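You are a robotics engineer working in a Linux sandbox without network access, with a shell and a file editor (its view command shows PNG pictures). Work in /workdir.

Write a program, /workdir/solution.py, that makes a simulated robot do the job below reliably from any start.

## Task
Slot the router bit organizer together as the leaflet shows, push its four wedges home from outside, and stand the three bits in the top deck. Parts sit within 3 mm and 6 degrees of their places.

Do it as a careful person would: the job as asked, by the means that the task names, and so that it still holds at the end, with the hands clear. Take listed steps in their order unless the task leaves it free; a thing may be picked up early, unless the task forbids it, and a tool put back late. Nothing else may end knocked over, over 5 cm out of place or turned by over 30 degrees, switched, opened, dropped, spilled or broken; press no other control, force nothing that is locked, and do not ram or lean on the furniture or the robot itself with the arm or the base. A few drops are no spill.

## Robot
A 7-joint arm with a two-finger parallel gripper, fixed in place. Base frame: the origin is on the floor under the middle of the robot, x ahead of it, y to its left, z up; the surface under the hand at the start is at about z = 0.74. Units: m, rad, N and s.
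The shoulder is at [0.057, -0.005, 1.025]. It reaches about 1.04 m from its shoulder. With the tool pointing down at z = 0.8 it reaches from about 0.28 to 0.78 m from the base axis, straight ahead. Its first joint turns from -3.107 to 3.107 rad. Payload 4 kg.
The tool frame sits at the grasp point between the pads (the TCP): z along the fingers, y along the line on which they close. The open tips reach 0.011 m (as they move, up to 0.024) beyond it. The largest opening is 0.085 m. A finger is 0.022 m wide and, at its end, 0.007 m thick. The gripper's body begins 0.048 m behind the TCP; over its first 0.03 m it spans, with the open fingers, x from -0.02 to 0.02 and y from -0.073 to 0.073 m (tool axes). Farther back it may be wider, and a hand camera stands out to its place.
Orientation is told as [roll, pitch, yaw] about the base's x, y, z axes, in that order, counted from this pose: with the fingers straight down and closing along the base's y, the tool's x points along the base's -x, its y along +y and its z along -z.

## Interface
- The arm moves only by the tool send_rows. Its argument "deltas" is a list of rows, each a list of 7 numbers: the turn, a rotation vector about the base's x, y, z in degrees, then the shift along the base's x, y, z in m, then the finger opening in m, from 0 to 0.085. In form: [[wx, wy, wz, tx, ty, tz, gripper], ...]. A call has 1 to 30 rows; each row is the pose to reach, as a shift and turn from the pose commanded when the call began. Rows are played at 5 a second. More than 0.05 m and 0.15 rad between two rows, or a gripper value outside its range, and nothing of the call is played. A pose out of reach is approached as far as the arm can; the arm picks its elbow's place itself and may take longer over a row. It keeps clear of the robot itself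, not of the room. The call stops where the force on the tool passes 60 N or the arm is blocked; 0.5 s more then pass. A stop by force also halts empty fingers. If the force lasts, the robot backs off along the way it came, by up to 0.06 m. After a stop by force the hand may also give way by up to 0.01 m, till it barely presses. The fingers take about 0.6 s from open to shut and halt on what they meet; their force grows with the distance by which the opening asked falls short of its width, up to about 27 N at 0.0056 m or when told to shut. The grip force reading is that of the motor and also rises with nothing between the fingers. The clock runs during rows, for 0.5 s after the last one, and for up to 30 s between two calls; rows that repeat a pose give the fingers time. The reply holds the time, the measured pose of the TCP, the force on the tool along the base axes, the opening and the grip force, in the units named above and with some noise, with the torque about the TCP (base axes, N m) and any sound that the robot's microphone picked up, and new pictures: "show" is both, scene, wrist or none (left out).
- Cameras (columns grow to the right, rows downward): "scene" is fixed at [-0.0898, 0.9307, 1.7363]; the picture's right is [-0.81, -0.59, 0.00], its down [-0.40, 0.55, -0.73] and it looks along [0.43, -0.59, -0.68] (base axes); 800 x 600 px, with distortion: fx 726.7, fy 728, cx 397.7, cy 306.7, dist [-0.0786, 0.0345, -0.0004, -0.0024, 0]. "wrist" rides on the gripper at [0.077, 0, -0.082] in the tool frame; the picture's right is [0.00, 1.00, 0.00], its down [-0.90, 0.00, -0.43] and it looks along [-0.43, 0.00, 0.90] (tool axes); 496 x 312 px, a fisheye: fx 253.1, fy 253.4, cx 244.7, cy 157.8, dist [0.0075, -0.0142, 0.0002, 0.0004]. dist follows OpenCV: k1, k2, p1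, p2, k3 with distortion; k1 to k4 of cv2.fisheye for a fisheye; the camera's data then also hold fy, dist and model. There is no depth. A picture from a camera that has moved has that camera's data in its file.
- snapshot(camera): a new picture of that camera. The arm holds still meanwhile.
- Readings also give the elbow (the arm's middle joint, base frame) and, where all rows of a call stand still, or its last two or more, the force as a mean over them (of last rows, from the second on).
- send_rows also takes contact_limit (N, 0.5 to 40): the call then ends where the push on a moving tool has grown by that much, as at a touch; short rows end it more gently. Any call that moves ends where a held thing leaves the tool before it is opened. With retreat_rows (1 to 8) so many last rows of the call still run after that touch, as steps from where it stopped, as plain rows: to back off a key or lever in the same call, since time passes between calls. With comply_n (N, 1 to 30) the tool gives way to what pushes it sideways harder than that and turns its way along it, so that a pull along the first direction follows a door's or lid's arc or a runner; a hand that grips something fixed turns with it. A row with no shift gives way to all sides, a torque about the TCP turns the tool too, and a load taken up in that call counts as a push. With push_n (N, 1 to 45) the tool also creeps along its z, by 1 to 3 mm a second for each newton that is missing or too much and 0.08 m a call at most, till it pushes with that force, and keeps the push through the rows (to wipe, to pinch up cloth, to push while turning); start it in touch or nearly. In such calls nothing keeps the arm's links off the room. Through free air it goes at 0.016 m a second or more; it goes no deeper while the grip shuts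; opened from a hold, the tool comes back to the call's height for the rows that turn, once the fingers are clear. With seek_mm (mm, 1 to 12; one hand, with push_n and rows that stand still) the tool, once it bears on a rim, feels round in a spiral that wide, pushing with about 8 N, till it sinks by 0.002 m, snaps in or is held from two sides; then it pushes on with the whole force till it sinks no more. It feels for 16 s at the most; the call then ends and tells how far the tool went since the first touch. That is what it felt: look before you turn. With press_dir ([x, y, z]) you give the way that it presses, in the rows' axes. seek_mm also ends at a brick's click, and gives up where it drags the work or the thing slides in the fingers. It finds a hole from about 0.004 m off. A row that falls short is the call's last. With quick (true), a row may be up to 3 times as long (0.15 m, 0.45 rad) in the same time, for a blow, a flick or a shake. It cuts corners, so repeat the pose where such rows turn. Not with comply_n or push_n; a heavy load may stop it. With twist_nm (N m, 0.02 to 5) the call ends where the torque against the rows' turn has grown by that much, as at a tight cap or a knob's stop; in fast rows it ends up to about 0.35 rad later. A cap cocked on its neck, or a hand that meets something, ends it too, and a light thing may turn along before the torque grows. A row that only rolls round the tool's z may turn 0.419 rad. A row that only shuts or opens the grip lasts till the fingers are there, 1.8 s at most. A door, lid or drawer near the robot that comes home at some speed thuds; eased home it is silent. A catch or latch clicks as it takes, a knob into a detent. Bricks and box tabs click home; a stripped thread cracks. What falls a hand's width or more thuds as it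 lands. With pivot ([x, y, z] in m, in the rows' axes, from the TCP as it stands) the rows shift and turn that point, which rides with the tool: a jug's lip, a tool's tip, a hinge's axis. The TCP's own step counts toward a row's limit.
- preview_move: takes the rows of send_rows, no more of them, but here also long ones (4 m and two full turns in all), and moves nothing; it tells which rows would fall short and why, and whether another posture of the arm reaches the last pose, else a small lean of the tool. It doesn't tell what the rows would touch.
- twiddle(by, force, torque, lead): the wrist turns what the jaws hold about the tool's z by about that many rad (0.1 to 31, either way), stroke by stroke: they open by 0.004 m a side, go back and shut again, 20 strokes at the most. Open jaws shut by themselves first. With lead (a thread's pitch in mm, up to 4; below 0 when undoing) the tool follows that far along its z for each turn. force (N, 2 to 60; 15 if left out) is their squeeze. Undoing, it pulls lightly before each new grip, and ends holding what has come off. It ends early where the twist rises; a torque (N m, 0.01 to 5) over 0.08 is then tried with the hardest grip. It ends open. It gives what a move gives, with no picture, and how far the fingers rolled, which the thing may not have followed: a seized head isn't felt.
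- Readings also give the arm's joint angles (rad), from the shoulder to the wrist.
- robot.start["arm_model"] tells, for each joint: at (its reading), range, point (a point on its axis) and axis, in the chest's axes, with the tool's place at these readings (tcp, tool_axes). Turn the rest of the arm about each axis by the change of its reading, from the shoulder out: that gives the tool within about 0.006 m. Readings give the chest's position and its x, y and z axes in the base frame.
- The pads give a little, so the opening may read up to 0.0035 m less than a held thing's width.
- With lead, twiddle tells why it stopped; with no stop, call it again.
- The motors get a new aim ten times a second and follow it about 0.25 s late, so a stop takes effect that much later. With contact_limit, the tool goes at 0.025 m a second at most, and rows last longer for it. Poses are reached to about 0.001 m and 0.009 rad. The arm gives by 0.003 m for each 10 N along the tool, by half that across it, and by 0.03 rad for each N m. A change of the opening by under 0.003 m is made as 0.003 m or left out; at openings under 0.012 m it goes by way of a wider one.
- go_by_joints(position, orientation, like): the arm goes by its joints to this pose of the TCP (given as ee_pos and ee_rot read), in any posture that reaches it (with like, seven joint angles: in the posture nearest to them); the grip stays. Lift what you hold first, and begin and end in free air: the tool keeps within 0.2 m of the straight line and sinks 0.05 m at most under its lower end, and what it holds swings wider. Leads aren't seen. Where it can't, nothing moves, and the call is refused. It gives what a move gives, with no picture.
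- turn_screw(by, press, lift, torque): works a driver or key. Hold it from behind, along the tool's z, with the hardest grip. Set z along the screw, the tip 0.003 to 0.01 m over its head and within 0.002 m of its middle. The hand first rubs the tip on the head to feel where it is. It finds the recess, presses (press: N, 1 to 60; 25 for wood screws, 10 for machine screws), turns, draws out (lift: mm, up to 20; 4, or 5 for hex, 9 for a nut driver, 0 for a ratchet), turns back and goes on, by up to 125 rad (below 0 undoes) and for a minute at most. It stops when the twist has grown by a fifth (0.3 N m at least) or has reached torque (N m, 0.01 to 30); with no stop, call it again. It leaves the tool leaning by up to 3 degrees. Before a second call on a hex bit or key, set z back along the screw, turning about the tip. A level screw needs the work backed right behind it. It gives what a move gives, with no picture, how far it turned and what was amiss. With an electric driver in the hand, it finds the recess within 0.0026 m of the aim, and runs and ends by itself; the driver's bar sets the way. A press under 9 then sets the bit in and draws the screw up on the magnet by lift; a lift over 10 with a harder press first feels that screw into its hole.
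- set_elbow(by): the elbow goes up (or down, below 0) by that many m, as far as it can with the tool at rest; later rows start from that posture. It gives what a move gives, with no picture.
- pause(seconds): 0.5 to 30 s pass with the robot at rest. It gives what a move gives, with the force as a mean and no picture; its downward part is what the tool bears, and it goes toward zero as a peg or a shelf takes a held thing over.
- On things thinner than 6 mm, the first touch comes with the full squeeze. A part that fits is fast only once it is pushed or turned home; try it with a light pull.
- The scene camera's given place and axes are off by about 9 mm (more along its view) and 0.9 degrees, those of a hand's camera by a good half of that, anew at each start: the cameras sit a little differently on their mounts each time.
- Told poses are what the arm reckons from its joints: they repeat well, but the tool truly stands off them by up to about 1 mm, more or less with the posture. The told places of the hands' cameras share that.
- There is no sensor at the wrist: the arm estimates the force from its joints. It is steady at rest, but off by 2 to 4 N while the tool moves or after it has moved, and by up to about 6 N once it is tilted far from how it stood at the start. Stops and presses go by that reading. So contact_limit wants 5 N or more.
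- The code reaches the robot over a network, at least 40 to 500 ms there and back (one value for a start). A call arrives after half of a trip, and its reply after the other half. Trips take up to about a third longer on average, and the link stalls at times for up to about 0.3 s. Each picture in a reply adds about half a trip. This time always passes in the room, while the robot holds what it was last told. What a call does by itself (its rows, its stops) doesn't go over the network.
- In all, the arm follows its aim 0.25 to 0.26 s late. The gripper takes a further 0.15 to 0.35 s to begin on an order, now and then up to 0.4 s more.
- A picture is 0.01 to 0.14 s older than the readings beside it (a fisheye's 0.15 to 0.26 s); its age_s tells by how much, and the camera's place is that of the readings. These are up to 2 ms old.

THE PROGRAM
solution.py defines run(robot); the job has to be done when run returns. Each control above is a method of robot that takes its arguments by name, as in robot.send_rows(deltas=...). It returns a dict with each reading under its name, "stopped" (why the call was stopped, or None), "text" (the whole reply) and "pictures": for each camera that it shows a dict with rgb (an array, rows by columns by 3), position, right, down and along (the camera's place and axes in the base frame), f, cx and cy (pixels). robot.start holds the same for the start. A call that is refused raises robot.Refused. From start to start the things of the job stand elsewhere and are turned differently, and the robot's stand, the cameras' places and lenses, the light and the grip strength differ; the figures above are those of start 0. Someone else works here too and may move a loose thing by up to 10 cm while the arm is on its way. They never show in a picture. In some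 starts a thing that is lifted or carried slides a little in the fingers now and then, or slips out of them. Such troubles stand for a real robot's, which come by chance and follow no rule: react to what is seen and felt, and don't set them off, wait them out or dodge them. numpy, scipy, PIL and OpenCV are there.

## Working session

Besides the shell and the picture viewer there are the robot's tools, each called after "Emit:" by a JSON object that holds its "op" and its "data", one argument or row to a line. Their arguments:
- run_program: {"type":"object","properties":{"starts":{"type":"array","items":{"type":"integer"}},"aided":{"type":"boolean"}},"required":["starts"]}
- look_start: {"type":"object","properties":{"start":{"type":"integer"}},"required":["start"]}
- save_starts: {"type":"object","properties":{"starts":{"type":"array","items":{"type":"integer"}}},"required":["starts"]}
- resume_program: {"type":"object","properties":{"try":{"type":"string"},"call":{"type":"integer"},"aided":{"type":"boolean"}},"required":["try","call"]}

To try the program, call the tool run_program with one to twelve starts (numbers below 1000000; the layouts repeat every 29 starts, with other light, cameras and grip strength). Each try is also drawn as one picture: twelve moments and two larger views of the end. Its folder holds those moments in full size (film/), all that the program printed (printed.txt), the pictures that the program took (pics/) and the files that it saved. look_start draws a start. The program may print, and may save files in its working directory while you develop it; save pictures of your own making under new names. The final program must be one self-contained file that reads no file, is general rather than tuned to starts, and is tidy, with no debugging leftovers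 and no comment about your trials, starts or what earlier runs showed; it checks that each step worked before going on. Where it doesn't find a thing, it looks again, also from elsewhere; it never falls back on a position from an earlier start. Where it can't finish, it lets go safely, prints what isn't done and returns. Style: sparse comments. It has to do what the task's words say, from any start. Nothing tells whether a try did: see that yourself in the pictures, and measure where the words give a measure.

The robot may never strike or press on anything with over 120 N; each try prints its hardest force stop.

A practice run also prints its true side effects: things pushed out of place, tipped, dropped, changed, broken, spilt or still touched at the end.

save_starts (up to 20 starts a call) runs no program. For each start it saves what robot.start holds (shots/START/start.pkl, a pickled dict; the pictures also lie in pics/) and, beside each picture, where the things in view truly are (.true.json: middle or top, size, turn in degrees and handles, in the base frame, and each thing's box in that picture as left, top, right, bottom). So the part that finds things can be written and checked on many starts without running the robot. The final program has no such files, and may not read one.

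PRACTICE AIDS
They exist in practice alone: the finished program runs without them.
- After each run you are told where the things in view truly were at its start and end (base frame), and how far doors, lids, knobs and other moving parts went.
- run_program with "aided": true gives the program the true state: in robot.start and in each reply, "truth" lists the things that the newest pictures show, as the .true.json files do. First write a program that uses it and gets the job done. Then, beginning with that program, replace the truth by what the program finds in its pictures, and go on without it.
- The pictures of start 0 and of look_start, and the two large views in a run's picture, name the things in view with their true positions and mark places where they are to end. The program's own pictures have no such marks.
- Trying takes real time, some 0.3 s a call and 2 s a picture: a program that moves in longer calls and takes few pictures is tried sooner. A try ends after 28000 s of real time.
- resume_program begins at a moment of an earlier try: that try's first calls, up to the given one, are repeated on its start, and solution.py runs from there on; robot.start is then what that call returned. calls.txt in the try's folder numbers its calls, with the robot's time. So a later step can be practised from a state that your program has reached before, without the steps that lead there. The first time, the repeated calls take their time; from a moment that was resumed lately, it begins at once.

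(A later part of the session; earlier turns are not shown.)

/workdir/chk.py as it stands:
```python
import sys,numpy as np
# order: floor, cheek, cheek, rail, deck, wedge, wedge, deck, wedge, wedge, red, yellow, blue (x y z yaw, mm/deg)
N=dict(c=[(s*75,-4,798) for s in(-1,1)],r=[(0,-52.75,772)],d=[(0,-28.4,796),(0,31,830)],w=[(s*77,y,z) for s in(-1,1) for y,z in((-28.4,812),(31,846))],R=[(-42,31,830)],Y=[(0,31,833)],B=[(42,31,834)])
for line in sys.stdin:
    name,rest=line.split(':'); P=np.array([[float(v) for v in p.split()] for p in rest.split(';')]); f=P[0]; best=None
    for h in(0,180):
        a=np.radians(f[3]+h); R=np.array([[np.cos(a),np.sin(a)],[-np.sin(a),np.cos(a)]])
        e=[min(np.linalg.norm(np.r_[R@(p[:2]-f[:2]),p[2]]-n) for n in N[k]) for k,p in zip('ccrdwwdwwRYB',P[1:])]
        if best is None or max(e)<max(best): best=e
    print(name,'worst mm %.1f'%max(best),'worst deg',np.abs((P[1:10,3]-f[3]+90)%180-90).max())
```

Emit:
{"op": "run_program", "data": {
  "starts": [196,197,198,199,200,201,202,203,204,205,206,207],
  "aided": false
}}

```text
start 196: the program ran to its end; ended at 1181 s after 519 calls; force stops 0; side effects: none; picture: runs/050_start196/film.png
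truly, at the start (base frame, m): organizer floor middle [0.293, 0.43, 0.748], turned 134.0 degrees; stepped cheek middle [0.174, 0.591, 0.798], turned -45.0 degrees; stepped cheek middle [0.132, 0.634, 0.798], turned -45.0 degrees; notched rail middle [0.357, 0.621, 0.758], turned 136.0 degrees; drilled deck middle [0.492, 0.087, 0.746], turned -36.0 degrees; locking wedge middle [0.493, 0.231, 0.75], turned -91.0 degrees; locking wedge middle [0.507, 0.37, 0.752], turned -177.0 degrees; drilled deck middle [0.634, 0.136, 0.746], turned -57.0 degrees; locking wedge middle [0.44, 0.485, 0.751], turned -82.0 degrees; locking wedge middle [0.755, 0.165, 0.75], turned 125.0 degrees; red router bit middle [0.803, 0.197, 0.762], turned 52.0 degrees; yellow router bit middle [0.7, 0.398, 0.765], turned 81.0 degrees; blue router bit middle [0.534, 0.281, 0.766], turned 110.0 degrees
truly, at the end (base frame, m): organizer floor middle [0.293, 0.43, 0.748], turned 134.0 degrees; stepped cheek middle [0.238, 0.481, 0.798], turned -46.0 degrees; stepped cheek middle [0.342, 0.374, 0.798], turned -46.0 degrees; notched rail middle [0.255, 0.393, 0.772], turned 134.0 degrees; drilled deck middle [0.315, 0.452, 0.83], turned -46.0 degrees; locking wedge middle [0.218, 0.467, 0.812], turned 134.0 degrees; locking wedge middle [0.327, 0.355, 0.812], turned -46.0 degrees; drilled deck middle [0.273, 0.411, 0.796], turned -46.0 degrees; locking wedge middle [0.369, 0.396, 0.846], turned -46.0 degrees; locking wedge middle [0.261, 0.508, 0.846], turned 134.0 degrees; red router bit middle [0.287, 0.482, 0.83], turned -33.0 degrees; yellow router bit middle [0.315, 0.453, 0.833], turned 110.0 degrees; blue router bit middle [0.344, 0.422, 0.834], turned 138.0 degrees; leaflet middle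 [0.548, 0.632, 0.873], turned -48.0 degrees
The organizer is built and the bits stand in it.

start 197: the program ran to its end; ended at 660 s after 361 calls; force stops 0; side effects: none; picture: runs/050_start197/film.png
truly, at the start (base frame, m): organizer floor middle [0.176, 0.386, 0.748], turned -55.0 degrees; stepped cheek middle [0.139, 0.556, 0.798], turned -45.0 degrees; stepped cheek middle [0.097, 0.599, 0.798], turned -45.0 degrees; notched rail middle [0.11, 0.733, 0.758], turned -107.0 degrees; drilled deck middle [0.456, 0.078, 0.746], turned 117.0 degrees; locking wedge middle [0.435, 0.275, 0.752], turned 118.0 degrees; locking wedge middle [0.365, 0.398, 0.752], turned -43.0 degrees; drilled deck middle [0.616, 0.124, 0.746], turned 124.0 degrees; locking wedge middle [0.4, 0.329, 0.752], turned -25.0 degrees; locking wedge middle [0.429, 0.413, 0.752], turned 149.0 degrees; red router bit middle [0.54, 0.256, 0.762], turned -167.0 degrees; yellow router bit middle [0.669, 0.45, 0.765], turned 58.0 degrees; blue router bit middle [0.333, 0.233, 0.768], turned 148.0 degrees; leaflet middle [0.453, 0.631, 0.873], turned -47.0 degrees
truly, at the end (base frame, m): organizer floor middle [0.175, 0.386, 0.748], turned -55.0 degrees; stepped cheek middle [0.215, 0.322, 0.798], turned -55.0 degrees; stepped cheek middle [0.13, 0.446, 0.798], turned -55.0 degrees; notched rail middle [0.132, 0.356, 0.772], turned 125.0 degrees; drilled deck middle [0.201, 0.404, 0.83], turned 125.0 degrees; locking wedge middle [0.108, 0.433, 0.812], turned 125.0 degrees; locking wedge middle [0.196, 0.306, 0.812], turned -56.0 degrees; drilled deck middle [0.152, 0.37, 0.796], turned 125.0 degrees; locking wedge middle [0.245, 0.34, 0.846], turned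 -55.0 degrees; locking wedge middle [0.157, 0.467, 0.846], turned 125.0 degrees; red router bit middle [0.177, 0.437, 0.83], turned -117.0 degrees; yellow router bit middle [0.201, 0.404, 0.833], turned 122.0 degrees; blue router bit middle [0.225, 0.369, 0.834], turned 167.0 degrees; leaflet middle [0.453, 0.631, 0.873], turned -47.0 degrees
The organizer is built and the bits stand in it.

start 198: the program ran to its end; ended at 646 s after 350 calls; force stops 0; side effects: none; picture: runs/050_start198/film.png
truly, at the start (base frame, m): organizer floor middle [0.24, 0.509, 0.748], turned 128.0 degrees; stepped cheek middle [0.139, 0.627, 0.798], turned -45.0 degrees; stepped cheek middle [0.097, 0.669, 0.798], turned -45.0 degrees; notched rail middle [0.011, 0.723, 0.758], turned 87.0 degrees; drilled deck middle [0.389, 0.18, 0.746], turned -39.0 degrees; locking wedge middle [0.447, 0.475, 0.751], turned -111.0 degrees; locking wedge middle [0.655, 0.38, 0.75], turned 149.0 degrees; drilled deck middle [0.502, 0.183, 0.746], turned -48.0 degrees; locking wedge middle [0.389, 0.292, 0.75], turned 37.0 degrees; locking wedge middle [0.543, 0.239, 0.75], turned -86.0 degrees; red router bit middle [0.637, 0.458, 0.762], turned 14.0 degrees; yellow router bit middle [0.72, 0.414, 0.765], turned -18.0 degrees; blue router bit middle [0.698, 0.313, 0.766], turned -4.0 degrees
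truly, at the end (base frame, m): organizer floor middle [0.239, 0.508, 0.748], turned 128.0 degrees; stepped cheek middle [0.191, 0.566, 0.798], turned -53.0 degrees; stepped cheek middle [0.282, 0.447, 0.798], turned -52.0 degrees; notched rail middle [0.197, 0.476, 0.772], turned -53.0 degrees; drilled deck middle [0.264, 0.528, 0.83], turned -53.0 degrees; locking wedge middle [0.264, 0.43, 0.812], turned -52.0 degrees; locking wedge middle [0.17, 0.553, 0.812], turned 127.0 degrees; drilled deck middle [0.217, 0.491, 0.796], turned -52.0 degrees; locking wedge middle [0.217, 0.589, 0.846], turned 127.0 degrees; locking wedge middle [0.311, 0.466, 0.846], turned -52.0 degrees; red router bit middle [0.239, 0.561, 0.83], turned 66.0 degrees; yellow router bit middle [0.264, 0.528, 0.833], turned 4.0 degrees; blue router bit middle [0.289, 0.494, 0.834], turned 63.0 degrees
The organizer is built and the bits stand in it.

start 199: the program ran to its end; ended at 865 s after 437 calls; force stops 0; side effects: none; picture: runs/050_start199/film.png
truly, at the start (base frame, m): organizer floor middle [0.285, 0.467, 0.748], turned 48.0 degrees; stepped cheek middle [0.139, 0.627, 0.798], turned -45.0 degrees; stepped cheek middle [0.097, 0.669, 0.798], turned -45.0 degrees; notched rail middle [-0.004, 0.705, 0.758], turned -165.0 degrees; drilled deck middle [0.471, 0.081, 0.746], turned -67.0 degrees; locking wedge middle [0.454, 0.477, 0.751], turned -156.0 degrees; locking wedge middle [0.412, 0.349, 0.752], turned -161.0 degrees; drilled deck middle [0.511, 0.206, 0.746], turned -48.0 degrees; locking wedge middle [0.276, 0.257, 0.75], turned -160.0 degrees; locking wedge middle [0.511, 0.444, 0.75], turned -124.0 degrees; red router bit middle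 [0.637, 0.431, 0.762], turned 159.0 degrees; yellow router bit middle [0.686, 0.238, 0.765], turned -172.0 degrees; blue router bit middle [0.507, 0.291, 0.766], turned 125.0 degrees; leaflet middle [0.586, 0.633, 0.873], turned -44.0 degrees
truly, at the end (base frame, m): organizer floor middle [0.286, 0.465, 0.748], turned 48.0 degrees; stepped cheek middle [0.238, 0.407, 0.798], turned 48.0 degrees; stepped cheek middle [0.338, 0.519, 0.799], turned 48.0 degrees; notched rail middle [0.324, 0.431, 0.772], turned 48.0 degrees; drilled deck middle [0.262, 0.487, 0.83], turned 48.0 degrees; locking wedge middle [0.358, 0.505, 0.812], turned 48.0 degrees; locking wedge middle [0.254, 0.389, 0.812], turned -132.0 degrees; drilled deck middle [0.306, 0.447, 0.796], turned 48.0 degrees; locking wedge middle [0.314, 0.544, 0.846], turned 48.0 degrees; locking wedge middle [0.21, 0.428, 0.846], turned -132.0 degrees; red router bit middle [0.235, 0.456, 0.83], turned -99.0 degrees; yellow router bit middle [0.263, 0.487, 0.833], turned -32.0 degrees; blue router bit middle [0.291, 0.518, 0.834], turned 163.0 degrees
The organizer is built and the bits stand in it.

start 200: the program ran to its end; ended at 994 s after 487 calls; force stops 0; side effects: none; picture: runs/050_start200/film.png
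truly, at the start (base frame, m): organizer floor middle [0.35, 0.491, 0.748], turned -45.0 degrees; stepped cheek middle [0.174, 0.662, 0.798], turned -45.0 degrees; stepped cheek middle [0.132, 0.705, 0.798], turned -45.0 degrees; notched rail middle [0.153, 0.456, 0.758], turned 127.0 degrees; drilled deck middle [0.503, 0.105, 0.746], turned 128.0 degrees; locking wedge middle [0.473, 0.533, 0.751], turned -152.0 degrees; locking wedge middle [0.541, 0.41, 0.75], turned 114.0 degrees; drilled deck middle [0.591, 0.249, 0.746], turned 48.0 degrees; locking wedge middle [0.261, 0.368, 0.75], turned 56.0 degrees; locking wedge middle [0.747, 0.252, 0.75], turned 99.0 degrees; red router bit middle [0.3, 0.332, 0.762], turned 162.0 degrees; yellow router bit middle [0.584, 0.348, 0.765], turned -170.0 degrees; blue router bit middle [0.707, 0.194, 0.766], turned 131.0 degrees; leaflet middle [0.479, 0.764, 0.873], turned -55.0 degrees
truly, at the end (base frame, m): organizer floor middle [0.349, 0.49, 0.748], turned -45.0 degrees; stepped cheek middle [0.294, 0.541, 0.798], turned -45.0 degrees; stepped cheek middle [0.4, 0.435, 0.798], turned -45.0 degrees; notched rail middle [0.312, 0.454, 0.772], turned 135.0 degrees; drilled deck middle [0.371, 0.513, 0.83], turned 135.0 degrees; locking wedge middle [0.317, 0.568, 0.846], turned 135.0 degrees; locking wedge middle [0.384, 0.416, 0.812], turned -45.0 degrees; drilled deck middle [0.33, 0.471, 0.796], turned 135.0 degrees; locking wedge middle [0.275, 0.526, 0.812], turned 135.0 degrees; locking wedge middle [0.426, 0.458, 0.846], turned -45.0 degrees; red router bit middle [0.342, 0.543, 0.83], turned 176.0 degrees; yellow router bit middle [0.372, 0.513, 0.833], turned -141.0 degrees; blue router bit middle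 [0.401, 0.484, 0.834], turned 176.0 degrees; leaflet middle [0.479, 0.764, 0.873], turned -55.0 degrees
The organizer is built and the bits stand in it.

start 201: the program ran to its end; ended at 807 s after 357 calls; force stops 0; side effects: none; picture: runs/050_start201/film.png
truly, at the start (base frame, m): organizer floor middle [0.492, 0.199, 0.748], turned -71.0 degrees; stepped cheek middle [0.492, 0.395, 0.798], turned -90.0 degrees; stepped cheek middle [0.492, 0.455, 0.798], turned -90.0 degrees; notched rail middle [0.514, 0.58, 0.758], turned -156.0 degrees; drilled deck middle [0.341, -0.151, 0.746], turned -87.0 degrees; locking wedge middle [0.329, 0.156, 0.75], turned -59.0 degrees; locking wedge middle [0.461, 0.028, 0.752], turned -23.0 degrees; drilled deck middle [0.474, -0.143, 0.746], turned -117.0 degrees; locking wedge middle [0.537, 0.023, 0.752], turned -46.0 degrees; locking wedge middle [0.66, 0.11, 0.75], turned 97.0 degrees; red router bit middle [0.628, 0.228, 0.762], turned 73.0 degrees; yellow router bit middle [0.705, -0.126, 0.765], turned -9.0 degrees; blue router bit middle [0.751, -0.109, 0.766], turned 11.0 degrees
truly, at the end (base frame, m): organizer floor middle [0.491, 0.199, 0.748], turned -72.0 degrees; stepped cheek middle [0.464, 0.269, 0.798], turned -72.0 degrees; stepped cheek middle [0.511, 0.127, 0.798], turned -72.0 degrees; notched rail middle [0.441, 0.183, 0.772], turned 108.0 degrees; drilled deck middle [0.521, 0.208, 0.83], turned -72.0 degrees; locking wedge middle [0.496, 0.282, 0.846], turned 108.0 degrees; locking wedge middle [0.546, 0.135, 0.846], turned -72.0 degrees; drilled deck middle [0.465, 0.19, 0.796], turned -72.0 degrees; locking wedge middle [0.488, 0.117, 0.812], turned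 -72.0 degrees; locking wedge middle [0.44, 0.264, 0.812], turned 108.0 degrees; red router bit middle [0.508, 0.248, 0.83], turned 76.0 degrees; yellow router bit middle [0.521, 0.209, 0.833], turned 24.0 degrees; blue router bit middle [0.535, 0.169, 0.834], turned 44.0 degrees; leaflet middle [0.814, 0.23, 0.873], turned -95.0 degrees
The organizer is built and the bits stand in it.

start 202: the program ran to its end; ended at 718 s after 341 calls; force stops 0; side effects: none; picture: runs/050_start202/film.png
truly, at the start (base frame, m): organizer floor middle [0.437, -0.003, 0.748], turned -89.0 degrees; stepped cheek middle [0.491, 0.245, 0.798], turned -90.0 degrees; stepped cheek middle [0.491, 0.305, 0.798], turned -90.0 degrees; notched rail middle [0.536, 0.404, 0.758], turned -160.0 degrees; drilled deck middle [0.367, -0.353, 0.746], turned -85.0 degrees; locking wedge middle [0.563, 0.074, 0.752], turned 38.0 degrees; locking wedge middle [0.753, -0.316, 0.75], turned 123.0 degrees; drilled deck middle [0.488, -0.276, 0.746], turned -85.0 degrees; locking wedge middle [0.577, 0.148, 0.752], turned 160.0 degrees; locking wedge middle [0.557, -0.471, 0.75], turned 55.0 degrees; red router bit middle [0.738, -0.2, 0.762], turned -154.0 degrees; yellow router bit middle [0.552, -0.364, 0.765], turned 123.0 degrees; blue router bit middle [0.637, -0.01, 0.766], turned -173.0 degrees; leaflet middle [0.811, 0.118, 0.873], turned -82.0 degrees
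truly, at the end (base frame, m): organizer floor middle [0.436, -0.003, 0.748], turned -89.0 degrees; stepped cheek middle [0.431, 0.072, 0.798], turned -89.0 degrees; stepped cheek middle [0.434, -0.078, 0.798], turned -88.0 degrees; notched rail middle [0.383, -0.004, 0.772], turned 91.0 degrees; drilled deck middle [0.467, -0.002, 0.83], turned -88.0 degrees; locking wedge middle [0.465, 0.075, 0.846], turned 92.0 degrees; locking wedge middle [0.469, -0.08, 0.846], turned -88.0 degrees; drilled deck middle [0.408, -0.004, 0.796], turned -89.0 degrees; locking wedge middle [0.41, -0.082, 0.812], turned -88.0 degrees; locking wedge middle [0.406, 0.074, 0.812], turned 92.0 degrees; red router bit middle [0.466, 0.039, 0.83], turned -137.0 degrees; yellow router bit middle [0.467, -0.002, 0.833], turned 154.0 degrees; blue router bit middle [0.468, -0.044, 0.834], turned -171.0 degrees; leaflet middle [0.811, 0.118, 0.873], turned -82.0 degrees
The organizer is built and the bits stand in it.

start 203: the program ran to its end; ended at 719 s after 341 calls; force stops 0; side effects: none; picture: runs/050_start203/film.png
truly, at the start (base frame, m): organizer floor middle [0.528, 0.263, 0.748], turned 9.0 degrees; stepped cheek middle [0.541, 0.395, 0.798], turned -90.0 degrees; stepped cheek middle [0.541, 0.455, 0.798], turned -90.0 degrees; notched rail middle [0.5, 0.547, 0.758], turned -32.0 degrees; drilled deck middle [0.41, -0.22, 0.746], turned -90.0 degrees; locking wedge middle [0.653, 0.003, 0.751], turned -178.0 degrees; locking wedge middle [0.586, -0.276, 0.75], turned 43.0 degrees; drilled deck middle [0.49, -0.161, 0.746], turned -81.0 degrees; locking wedge middle [0.678, 0.124, 0.75], turned -113.0 degrees; locking wedge middle [0.575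, -0.138, 0.75], turned 117.0 degrees; red router bit middle [0.668, -0.323, 0.762], turned 22.0 degrees; yellow router bit middle [0.813, -0.158, 0.765], turned 155.0 degrees; blue router bit middle [0.423, -0.024, 0.766], turned -157.0 degrees
truly, at the end (base frame, m): organizer floor middle [0.527, 0.261, 0.748], turned 9.0 degrees; stepped cheek middle [0.453, 0.245, 0.798], turned 9.0 degrees; stepped cheek middle [0.602, 0.269, 0.798], turned 9.0 degrees; notched rail middle [0.535, 0.209, 0.772], turned -171.0 degrees; drilled deck middle [0.523, 0.291, 0.83], turned 9.0 degrees; locking wedge middle [0.446, 0.279, 0.846], turned -171.0 degrees; locking wedge middle [0.608, 0.244, 0.812], turned 9.0 degrees; drilled deck middle [0.532, 0.233, 0.796], turned 9.0 degrees; locking wedge middle [0.599, 0.303, 0.846], turned 9.0 degrees; locking wedge middle [0.455, 0.221, 0.812], turned -171.0 degrees; red router bit middle [0.482, 0.284, 0.83], turned 75.0 degrees; yellow router bit middle [0.523, 0.291, 0.833], turned -166.0 degrees; blue router bit middle [0.564, 0.297, 0.834], turned -118.0 degrees; leaflet middle [0.831, 0.168, 0.873], turned -86.0 degrees
The organizer is built and the bits stand in it.

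start 204: the program ran to its end; ended at 717 s after 391 calls; force stops 0; side effects: none; picture: runs/050_start204/film.png
truly, at the start (base frame, m): organizer floor middle [0.328, 0.417, 0.748], turned -46.0 degrees; stepped cheek middle [0.174, 0.591, 0.798], turned -45.0 degrees; stepped cheek middle [0.132, 0.634, 0.798], turned -45.0 degrees; notched rail middle [0.01, 0.719, 0.758], turned -14.0 degrees; drilled deck middle [0.447, 0.107, 0.746], turned -33.0 degrees; locking wedge middle [0.451, 0.474, 0.751], turned 153.0 degrees; locking wedge middle [0.568, 0.23, 0.75], turned -52.0 degrees; drilled deck middle [0.559, 0.147, 0.746], turned -45.0 degrees; locking wedge middle [0.537, 0.351, 0.75], turned 44.0 degrees; locking wedge middle [0.418, 0.298, 0.752], turned 160.0 degrees; red router bit middle [0.632, 0.233, 0.762], turned 59.0 degrees; yellow router bit middle [0.515, 0.296, 0.765], turned -56.0 degrees; blue router bit middle [0.69, 0.135, 0.766], turned 35.0 degrees; leaflet middle [0.626, 0.54, 0.873], turned -38.0 degrees
truly, at the end (base frame, m): organizer floor middle [0.328, 0.417, 0.748], turned -46.0 degrees; stepped cheek middle [0.274, 0.469, 0.798], turned -46.0 degrees; stepped cheek middle [0.378, 0.361, 0.798], turned -46.0 degrees; notched rail middle [0.29, 0.381, 0.772], turned -46.0 degrees; drilled deck middle [0.35, 0.439, 0.83], turned -46.0 degrees; locking wedge middle [0.297, 0.495, 0.846], turned 134.0 degrees; locking wedge middle [0.362, 0.342, 0.812], turned -46.0 degrees; drilled deck middle [0.308, 0.398, 0.796], turned -46.0 degrees; locking wedge middle [0.254, 0.454, 0.812], turned 134.0 degrees; locking wedge middle [0.404, 0.383, 0.846], turned -49.0 degrees; red router bit middle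 [0.321, 0.469, 0.83], turned 103.0 degrees; yellow router bit middle [0.35, 0.439, 0.833], turned -27.0 degrees; blue router bit middle [0.38, 0.409, 0.834], turned 175.0 degrees; leaflet middle [0.626, 0.54, 0.873], turned -38.0 degrees
The organizer is built and the bits stand in it.

start 205: the program ran to its end; ended at 762 s after 351 calls; force stops 0; side effects: none; picture: runs/050_start205/film.png
truly, at the start (base frame, m): organizer floor middle [0.46, 0.159, 0.748], turned -94.0 degrees; stepped cheek middle [0.492, 0.345, 0.798], turned -90.0 degrees; stepped cheek middle [0.492, 0.405, 0.798], turned -90.0 degrees; notched rail middle [0.418, 0.517, 0.758], turned 52.0 degrees; drilled deck middle [0.321, -0.304, 0.746], turned -82.0 degrees; locking wedge middle [0.592, -0.02, 0.752], turned 87.0 degrees; locking wedge middle [0.416, -0.056, 0.752], turned 132.0 degrees; drilled deck middle [0.437, -0.247, 0.746], turned -84.0 degrees; locking wedge middle [0.542, -0.005, 0.752], turned 97.0 degrees; locking wedge middle [0.377, 0.004, 0.751], turned 178.0 degrees; red router bit middle [0.554, -0.317, 0.762], turned 12.0 degrees; yellow router bit middle [0.499, -0.054, 0.767], turned -1.0 degrees; blue router bit middle [0.376, -0.108, 0.766], turned -27.0 degrees
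truly, at the end (base frame, m): organizer floor middle [0.459, 0.159, 0.748], turned -93.0 degrees; stepped cheek middle [0.461, 0.234, 0.798], turned -93.0 degrees; stepped cheek middle [0.452, 0.084, 0.798], turned -93.0 degrees; notched rail middle [0.408, 0.162, 0.772], turned 87.0 degrees; drilled deck middle [0.491, 0.157, 0.83], turned -94.0 degrees; locking wedge middle [0.437, 0.238, 0.812], turned 86.0 degrees; locking wedge middle [0.496, 0.235, 0.846], turned 85.0 degrees; drilled deck middle [0.432, 0.161, 0.796], turned -94.0 degrees; locking wedge middle [0.428, 0.083, 0.812], turned -93.0 degrees; locking wedge middle [0.487, 0.079, 0.846], turned -93.0 degrees; red router bit middle [0.494, 0.198, 0.83], turned 69.0 degrees; yellow router bit middle [0.491, 0.156, 0.833], turned 26.0 degrees; blue router bit middle [0.488, 0.114, 0.834], turned 0.0 degrees; leaflet middle [0.744, 0.226, 0.873], turned -93.0 degrees
The organizer is built and the bits stand in it.

start 206: the program ran to its end; ended at 714 s after 362 calls; force stops 0; side effects: none; picture: runs/050_start206/film.png
truly, at the start (base frame, m): organizer floor middle [0.506, 0.112, 0.748], turned -166.0 degrees; stepped cheek middle [0.441, 0.295, 0.798], turned -90.0 degrees; stepped cheek middle [0.441, 0.355, 0.798], turned -90.0 degrees; notched rail middle [0.471, 0.509, 0.758], turned 148.0 degrees; drilled deck middle [0.311, -0.181, 0.746], turned 98.0 degrees; locking wedge middle [0.482, -0.162, 0.75], turned -32.0 degrees; locking wedge middle [0.635, -0.276, 0.75], turned 23.0 degrees; drilled deck middle [0.39, -0.25, 0.746], turned -91.0 degrees; locking wedge middle [0.463, -0.101, 0.752], turned 65.0 degrees; locking wedge middle [0.465, -0.336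, 0.75], turned -49.0 degrees; red router bit middle [0.416, -0.081, 0.764], turned 27.0 degrees; yellow router bit middle [0.611, -0.02, 0.765], turned -75.0 degrees; blue router bit middle [0.654, -0.316, 0.766], turned -100.0 degrees; leaflet middle [0.786, 0.02, 0.873], turned -96.0 degrees
truly, at the end (base frame, m): organizer floor middle [0.506, 0.113, 0.748], turned -165.0 degrees; stepped cheek middle [0.578, 0.135, 0.798], turned -165.0 degrees; stepped cheek middle [0.433, 0.097, 0.798], turned -165.0 degrees; notched rail middle [0.493, 0.163, 0.772], turned -165.0 degrees; drilled deck middle [0.514, 0.082, 0.83], turned -165.0 degrees; locking wedge middle [0.589, 0.103, 0.846], turned 15.0 degrees; locking wedge middle [0.439, 0.063, 0.846], turned -165.0 degrees; drilled deck middle [0.499, 0.139, 0.796], turned 15.0 degrees; locking wedge middle [0.424, 0.119, 0.812], turned -165.0 degrees; locking wedge middle [0.575, 0.159, 0.812], turned 15.0 degrees; red router bit middle [0.554, 0.092, 0.83], turned 56.0 degrees; yellow router bit middle [0.515, 0.082, 0.833], turned -60.0 degrees; blue router bit middle [0.473, 0.071, 0.834], turned -55.0 degrees; leaflet middle [0.786, 0.02, 0.873], turned -96.0 degrees
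The organizer is built and the bits stand in it.

start 207: the program ran to its end; ended at 632 s after 360 calls; force stops 0; side effects: none; picture: runs/050_start207/film.png
truly, at the start (base frame, m): organizer floor middle [0.252, 0.462, 0.748], turned -96.0 degrees; stepped cheek middle [0.139, 0.627, 0.798], turned -45.0 degrees; stepped cheek middle [0.097, 0.669, 0.798], turned -45.0 degrees; notched rail middle [0.005, 0.767, 0.758], turned -28.0 degrees; drilled deck middle [0.419, 0.129, 0.746], turned -49.0 degrees; locking wedge middle [0.277, 0.237, 0.75], turned -44.0 degrees; locking wedge middle [0.41, 0.28, 0.75], turned -81.0 degrees; drilled deck middle [0.507, 0.16, 0.746], turned -47.0 degrees; locking wedge middle [0.468, 0.394, 0.752], turned 23.0 degrees; locking wedge middle [0.492, 0.323, 0.75], turned 162.0 degrees; red router bit middle [0.614, 0.244, 0.762], turned 63.0 degrees; yellow router bit middle [0.608, 0.452, 0.765], turned 176.0 degrees; blue router bit middle [0.317, 0.279, 0.766], turned 173.0 degrees; leaflet middle [0.426, 0.733, 0.873], turned -45.0 degrees
truly, at the end (base frame, m): organizer floor middle [0.253, 0.463, 0.748], turned -96.0 degrees; stepped cheek middle [0.242, 0.388, 0.798], turned -96.0 degrees; stepped cheek middle [0.258, 0.538, 0.798], turned -96.0 degrees; notched rail middle [0.201, 0.468, 0.772], turned 84.0 degrees; drilled deck middle [0.285, 0.459, 0.83], turned -96.0 degrees; locking wedge middle [0.293, 0.536, 0.846], turned 84.0 degrees; locking wedge middle [0.276, 0.382, 0.846], turned -96.0 degrees; drilled deck middle [0.226, 0.466, 0.796], turned 84.0 degrees; locking wedge middle [0.234, 0.543, 0.812], turned 84.0 degrees; locking wedge middle [0.218, 0.388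, 0.812], turned -96.0 degrees; red router bit middle [0.29, 0.501, 0.83], turned 101.0 degrees; yellow router bit middle [0.285, 0.46, 0.833], turned -160.0 degrees; blue router bit middle [0.28, 0.417, 0.834], turned -179.0 degrees; leaflet middle [0.426, 0.733, 0.873], turned -45.0 degrees
The organizer is built and the bits stand in it.
```

```bash
cd /workdir && python chk.py <<E
196: 293 430 748 134;238 481 798 -46;342 374 798 -46;255 393 772 134;315 452 830 -46;218 467 812 134;327 355 812 -46;273 411 796 -46;369 396 846 -46;261 508 846 134;287 482 830 0;315 453 833 0;344 422 834 0
197: 175 386 748 -55;215 322 798 -55;130 446 798 -55;132 356 772 125;201 404 830 125;108 433 812 125;196 306 812 -56;152 370 796 125;245 340 846 -55;157 467 846 125;177 437 830 0;201 404 833 0;225 369 834 0
198: 239 508 748 128;191 566 798 -53;282 447 798 -52;197 476 772 -53;264 528 830 -53;264 430 812 -52;170 553 812 127;217 491 796 -52;217 589 846 127;311 466 846 -52;239 561 830 0;264 528 833 0;289 494 834 0
199: 286 465 748 48;238 407 798 48;338 519 799 48;324 431 772 48;262 487 830 48;358 505 812 48;254 389 812 -132;306 447 796 48;314 544 846 48;210 428 846 -132;235 456 830 0;263 487 833 0;291 518 834 0
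200: 349 490 748 -45;294 541 798 -45;400 435 798 -45;312 454 772 135;371 513 830 135;317 568 846 135;384 416 812 -45;330 471 796 135;275 526 812 135;426 458 846 -45;342 543 830 0;372 513 833 0;401 484 834 0
201: 491 199 748 -72;464 269 798 -72;511 127 798 -72;441 183 772 108;521 208 830 -72;496 282 846 108;546 135 846 -72;465 190 796 -72;488 117 812 -72;440 264 812 108;508 248 830 0;521 209 833 0;535 169 834 0
202: 436 -3 748 -89;431 72 798 -89;434 -78 798 -88;383 -4 772 91;467 -2 830 -88;465 75 846 92;469 -80 846 -88;408 -4 796 -89;410 -82 812 -88;406 74 812 92;466 39 830 0;467 -2 833 0;468 -44 834 0
203: 527 261 748 9;453 245 798 9;602 269 798 9;535 209 772 -171;523 291 830 9;446 279 846 -171;608 244 812 9;532 233 796 9;599 303 846 9;455 221 812 -171;482 284 830 0;523 291 833 0;564 297 834 0
204: 328 417 748 -46;274 469 798 -46;378 361 798 -46;290 381 772 -46;350 439 830 -46;297 495 846 134;362 342 812 -46;308 398 796 -46;254 454 812 134;404 383 846 -49;321 469 830 0;350 439 833 0;380 409 834 0
205: 459 159 748 -93;461 234 798 -93;452 84 798 -93;408 162 772 87;491 157 830 -94;437 238 812 86;496 235 846 85;432 161 796 -94;428 83 812 -93;487 79 846 -93;494 198 830 0;491 156 833 0;488 114 834 0
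206: 506 113 748 -165;578 135 798 -165;433 97 798 -165;493 163 772 -165;514 82 830 -165;589 103 846 15;439 63 846 -165;499 139 796 15;424 119 812 -165;575 159 812 15;554 92 830 0;515 82 833 0;473 71 834 0
207: 253 463 748 -96;242 388 798 -96;258 538 798 -96;201 468 772 84;285 459 830 -96;293 536 846 84;276 382 846 -96;226 466 796 84;234 543 812 84;218 388 812 -96;290 501 830 0;285 460 833 0;280 417 834 0
E
for d in runs/050_*; do echo $d $(ls $d/pics | grep -c png) ; done; head -5 runs/050_start196/calls.txt; grep -c "" runs/050_start196/calls.txt; cat raw.py
```

```text
196 worst mm 1.7 worst deg 0.0
197 worst mm 1.6 worst deg 1.0
198 worst mm 2.0 worst deg 1.0
199 worst mm 1.9 worst deg 0.0
200 worst mm 1.8 worst deg 0.0
201 worst mm 1.8 worst deg 0.0
202 worst mm 1.8 worst deg 1.0
203 worst mm 1.7 worst deg 0.0
204 worst mm 1.3 worst deg 3.0
205 worst mm 2.4 worst deg 2.0
206 worst mm 2.4 worst deg 0.0
207 worst mm 1.9 worst deg 0.0
runs/050_start196 168
runs/050_start197 123
runs/050_start198 123
runs/050_start199 144
runs/050_start200 162
runs/050_start201 118
runs/050_start202 119
runs/050_start203 118
runs/050_start204 135
runs/050_start205 118
runs/050_start206 125
runs/050_start207 123
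1 4.0 s send_rows
2 5.2 s send_rows
3 12.7 s go_by_joints
4 14.4 s send_rows
5 14.8 s snapshot
519
from dev import *
def files(run): return sorted(glob.glob(f'runs/{run}/pics/*wrist.png'),key=lambda f:int(f.split('/')[-1].split('_')[0]))
def rawview(f,mount,colour,opening=OPEN,held=False):
    p=json.load(open(f[:-3]+'json')); p['rgb']=cv2.imread(f)[:,:,::-1].copy(); v=View(p,np.array(mount))
    C=pose(LENS,np.array([[0,1,0],[-.9,0,-.43],[-.43,0,.9]]).T/[1,.9975,.9975]); v.hand=v.told@inverse(C)
    v.covers=[hand_body(v.hand,opening,held)]; c=bench_colour(v); v.tints=tints(v,np.array(colour) if c is None else c); return v
if __name__=='__main__':
    F=files(sys.argv[1]); ims=[]; sc=float(sys.argv[4])
    for i in eval(sys.argv[2]):
        im=cv2.resize(cv2.imread(F[i])[::-1,::-1],None,fx=sc,fy=sc,interpolation=cv2.INTER_CUBIC); cv2.putText(im,str(i),(5,20),0,.6,(0,0,255),2); ims.append(im)
    grid(ims,int(sys.argv[3]),'v/a.jpg')
```

View /workdir/runs/050_start196/film.png

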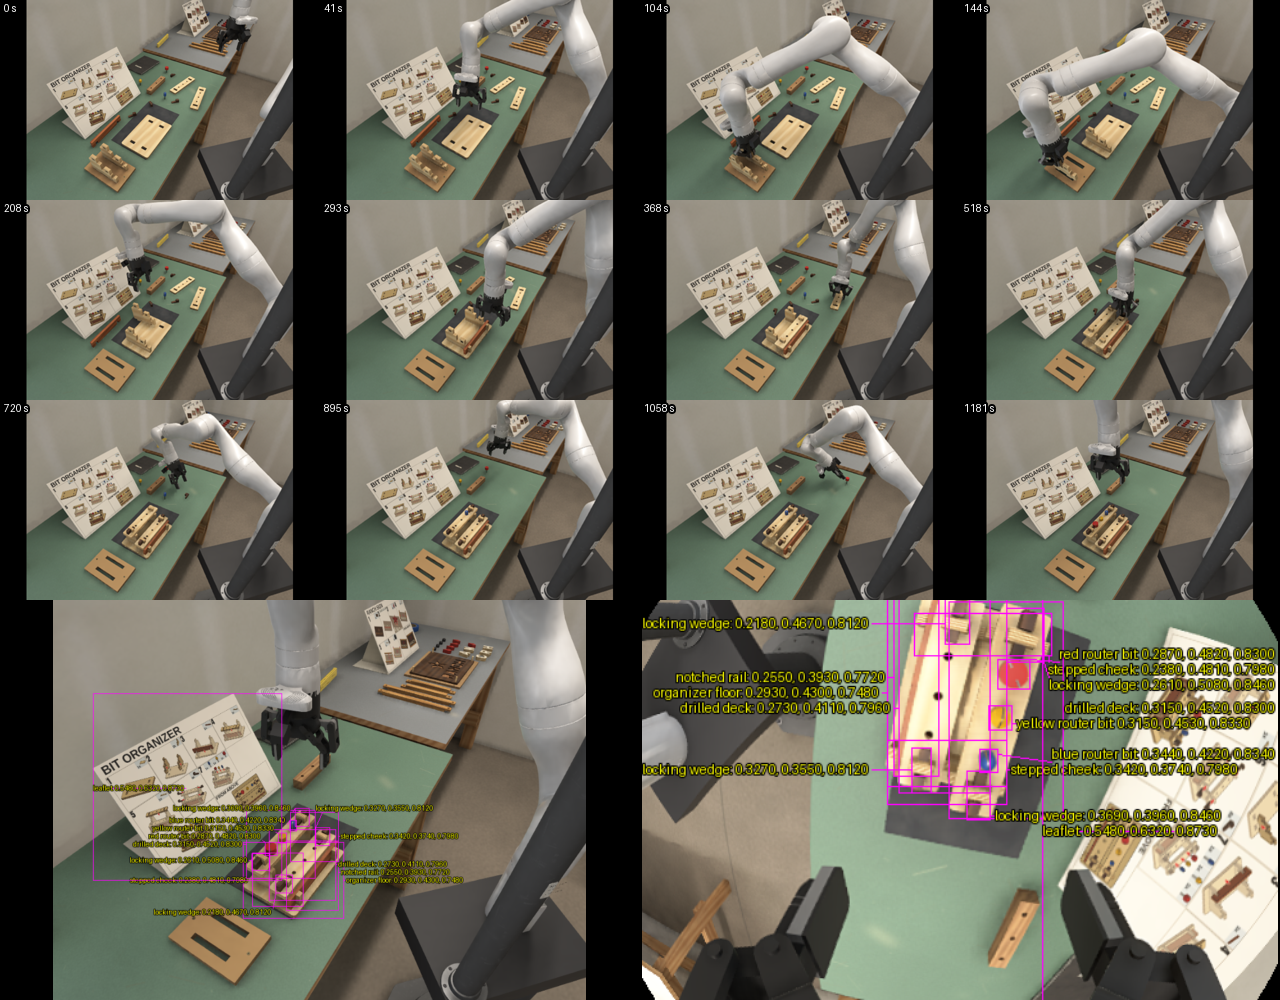

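```bash
cd /workdir && python raw.py 050_start196 "range(56,168,2)" 8 0.4 && cp v/a.jpg v/r196.jpg; python raw.py 050_start200 "range(10,162,2)" 10 0.33 && cp v/a.jpg v/r200.jpg; cat runs/050_start196/printed.txt
```

```text
The organizer is built and the bits stand in it.
```

View /workdir/v/r196.jpg

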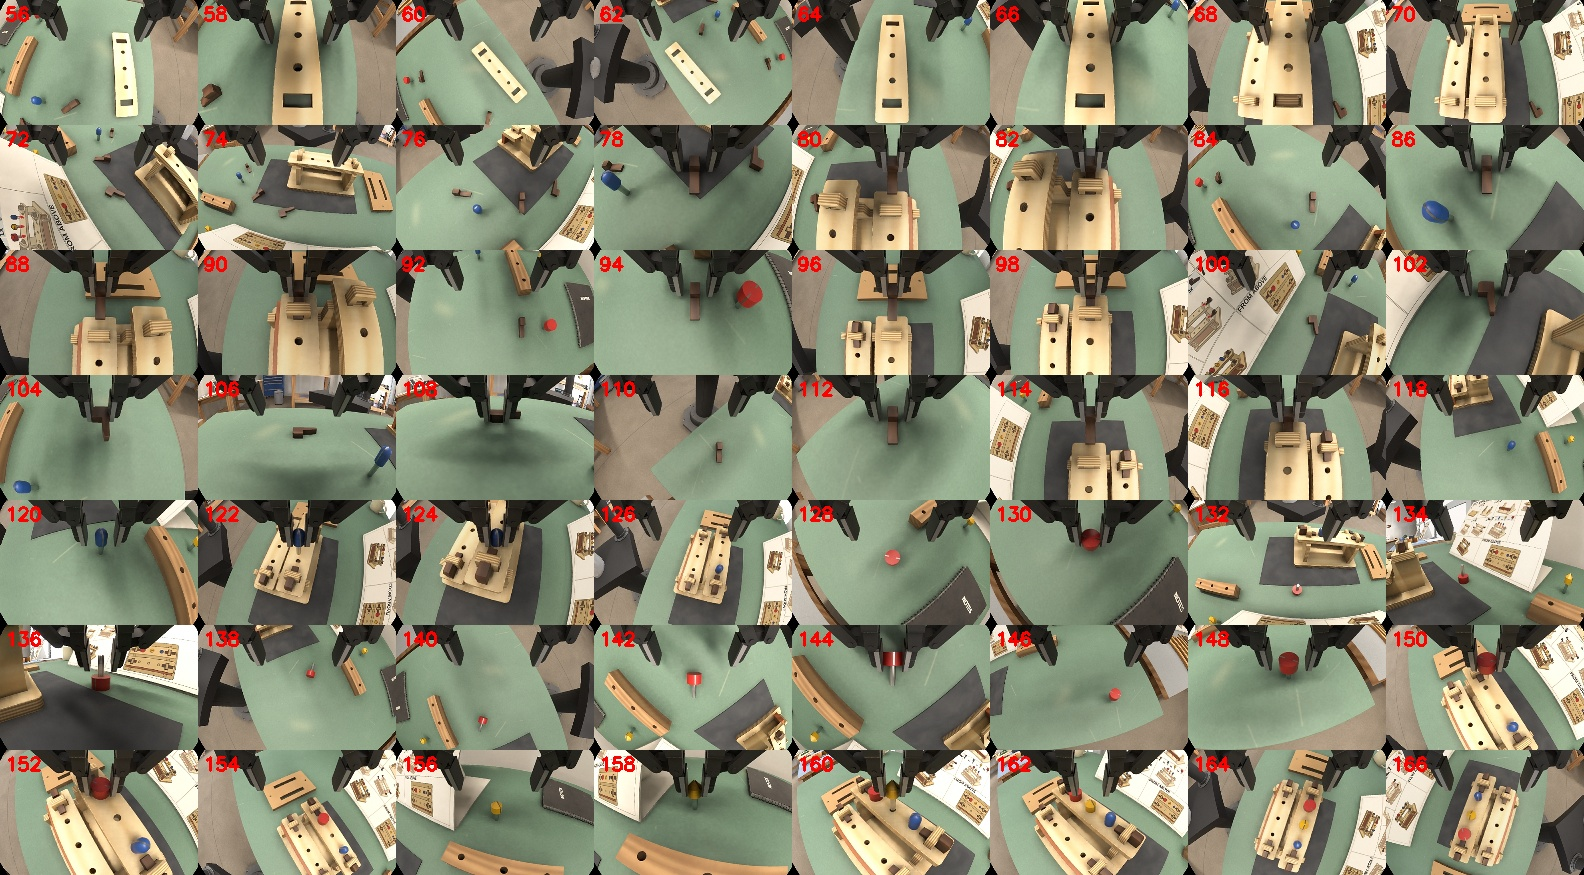

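View /workdir/v/r200.jpg

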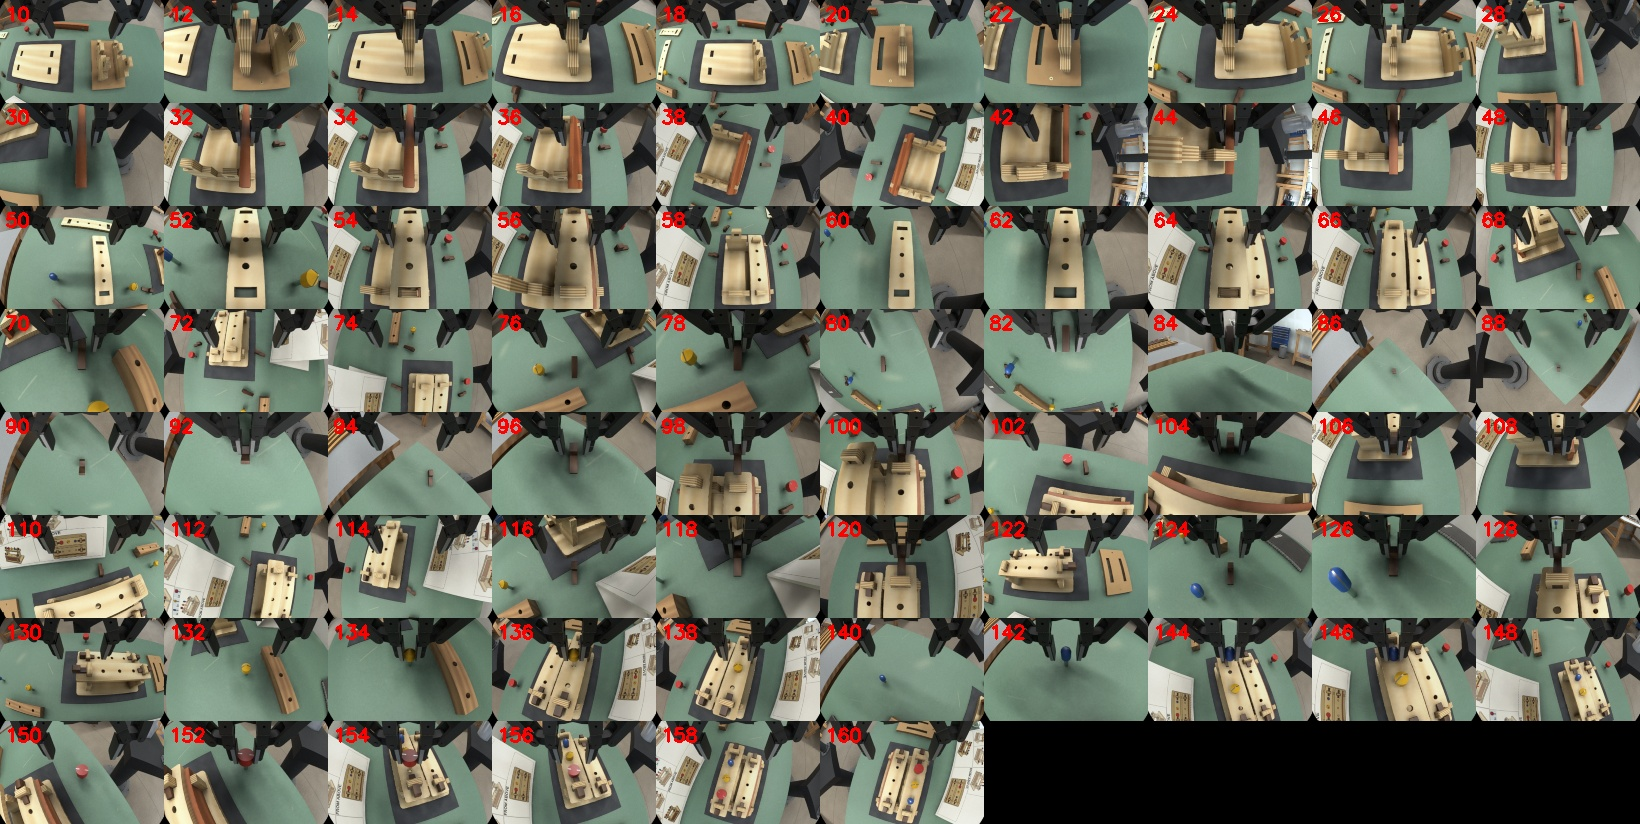

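```bash
cd /workdir && python raw.py 050_start199 "range(10,144,2)" 10 0.33 && cp v/a.jpg v/r199.jpg; python raw.py 050_start204 "range(10,135,2)" 10 0.33 && cp v/a.jpg v/r204.jpg
```

```text
Traceback (most recent call last):
  File "/workdir/raw.py", line 10, in <module>
    im=cv2.resize(cv2.imread(F[i])[::-1,::-1],None,fx=sc,fy=sc,interpolation=cv2.INTER_CUBIC); cv2.putText(im,str(i),(5,20),0,.6,(0,0,255),2); ims.append(im)
                             ~^^^
IndexError: list index out of range
```

View /workdir/v/r199.jpg

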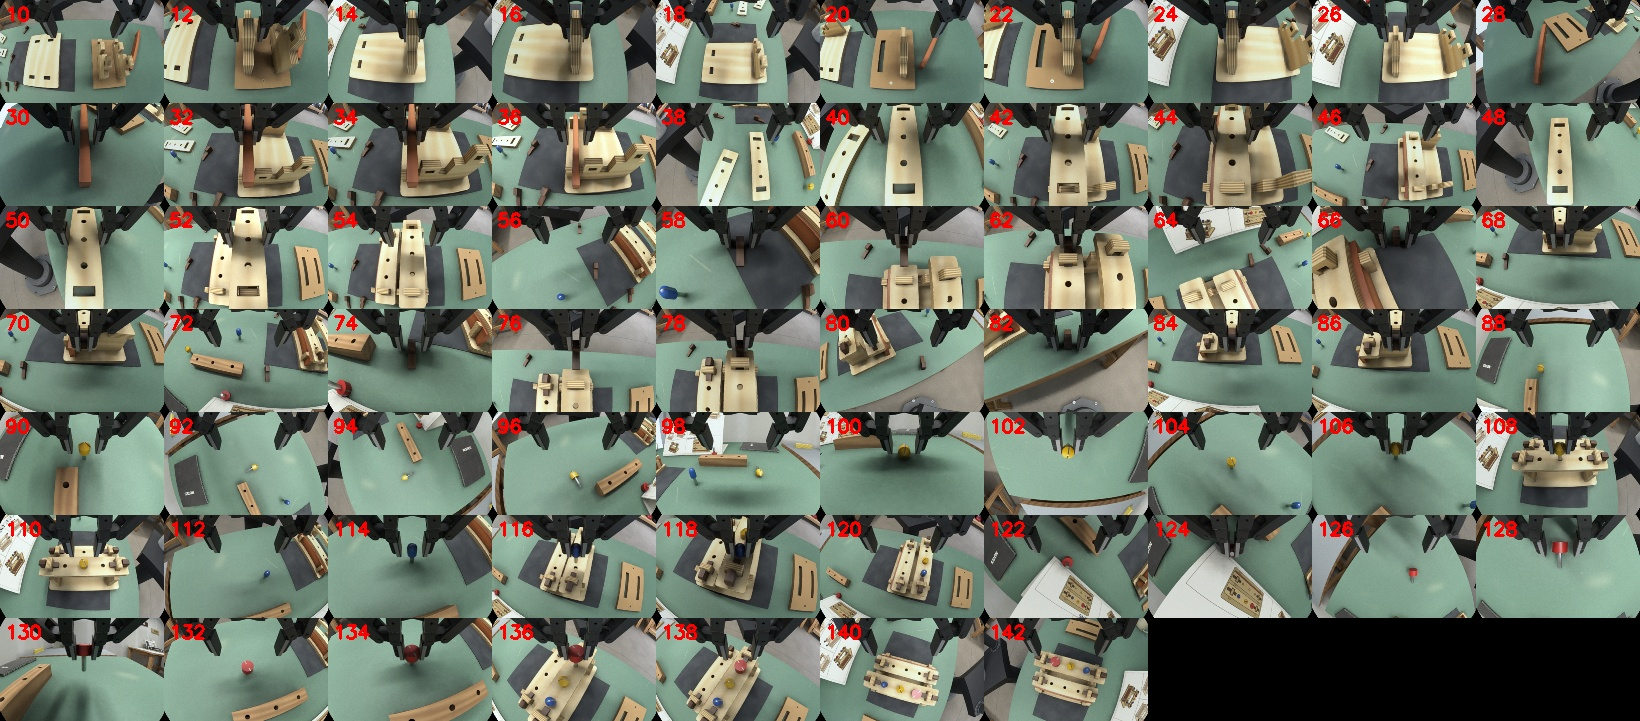

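View /workdir/v/r204.jpg

```text
The path /workdir/v/r204.jpg does not exist. Please provide a valid path.
```

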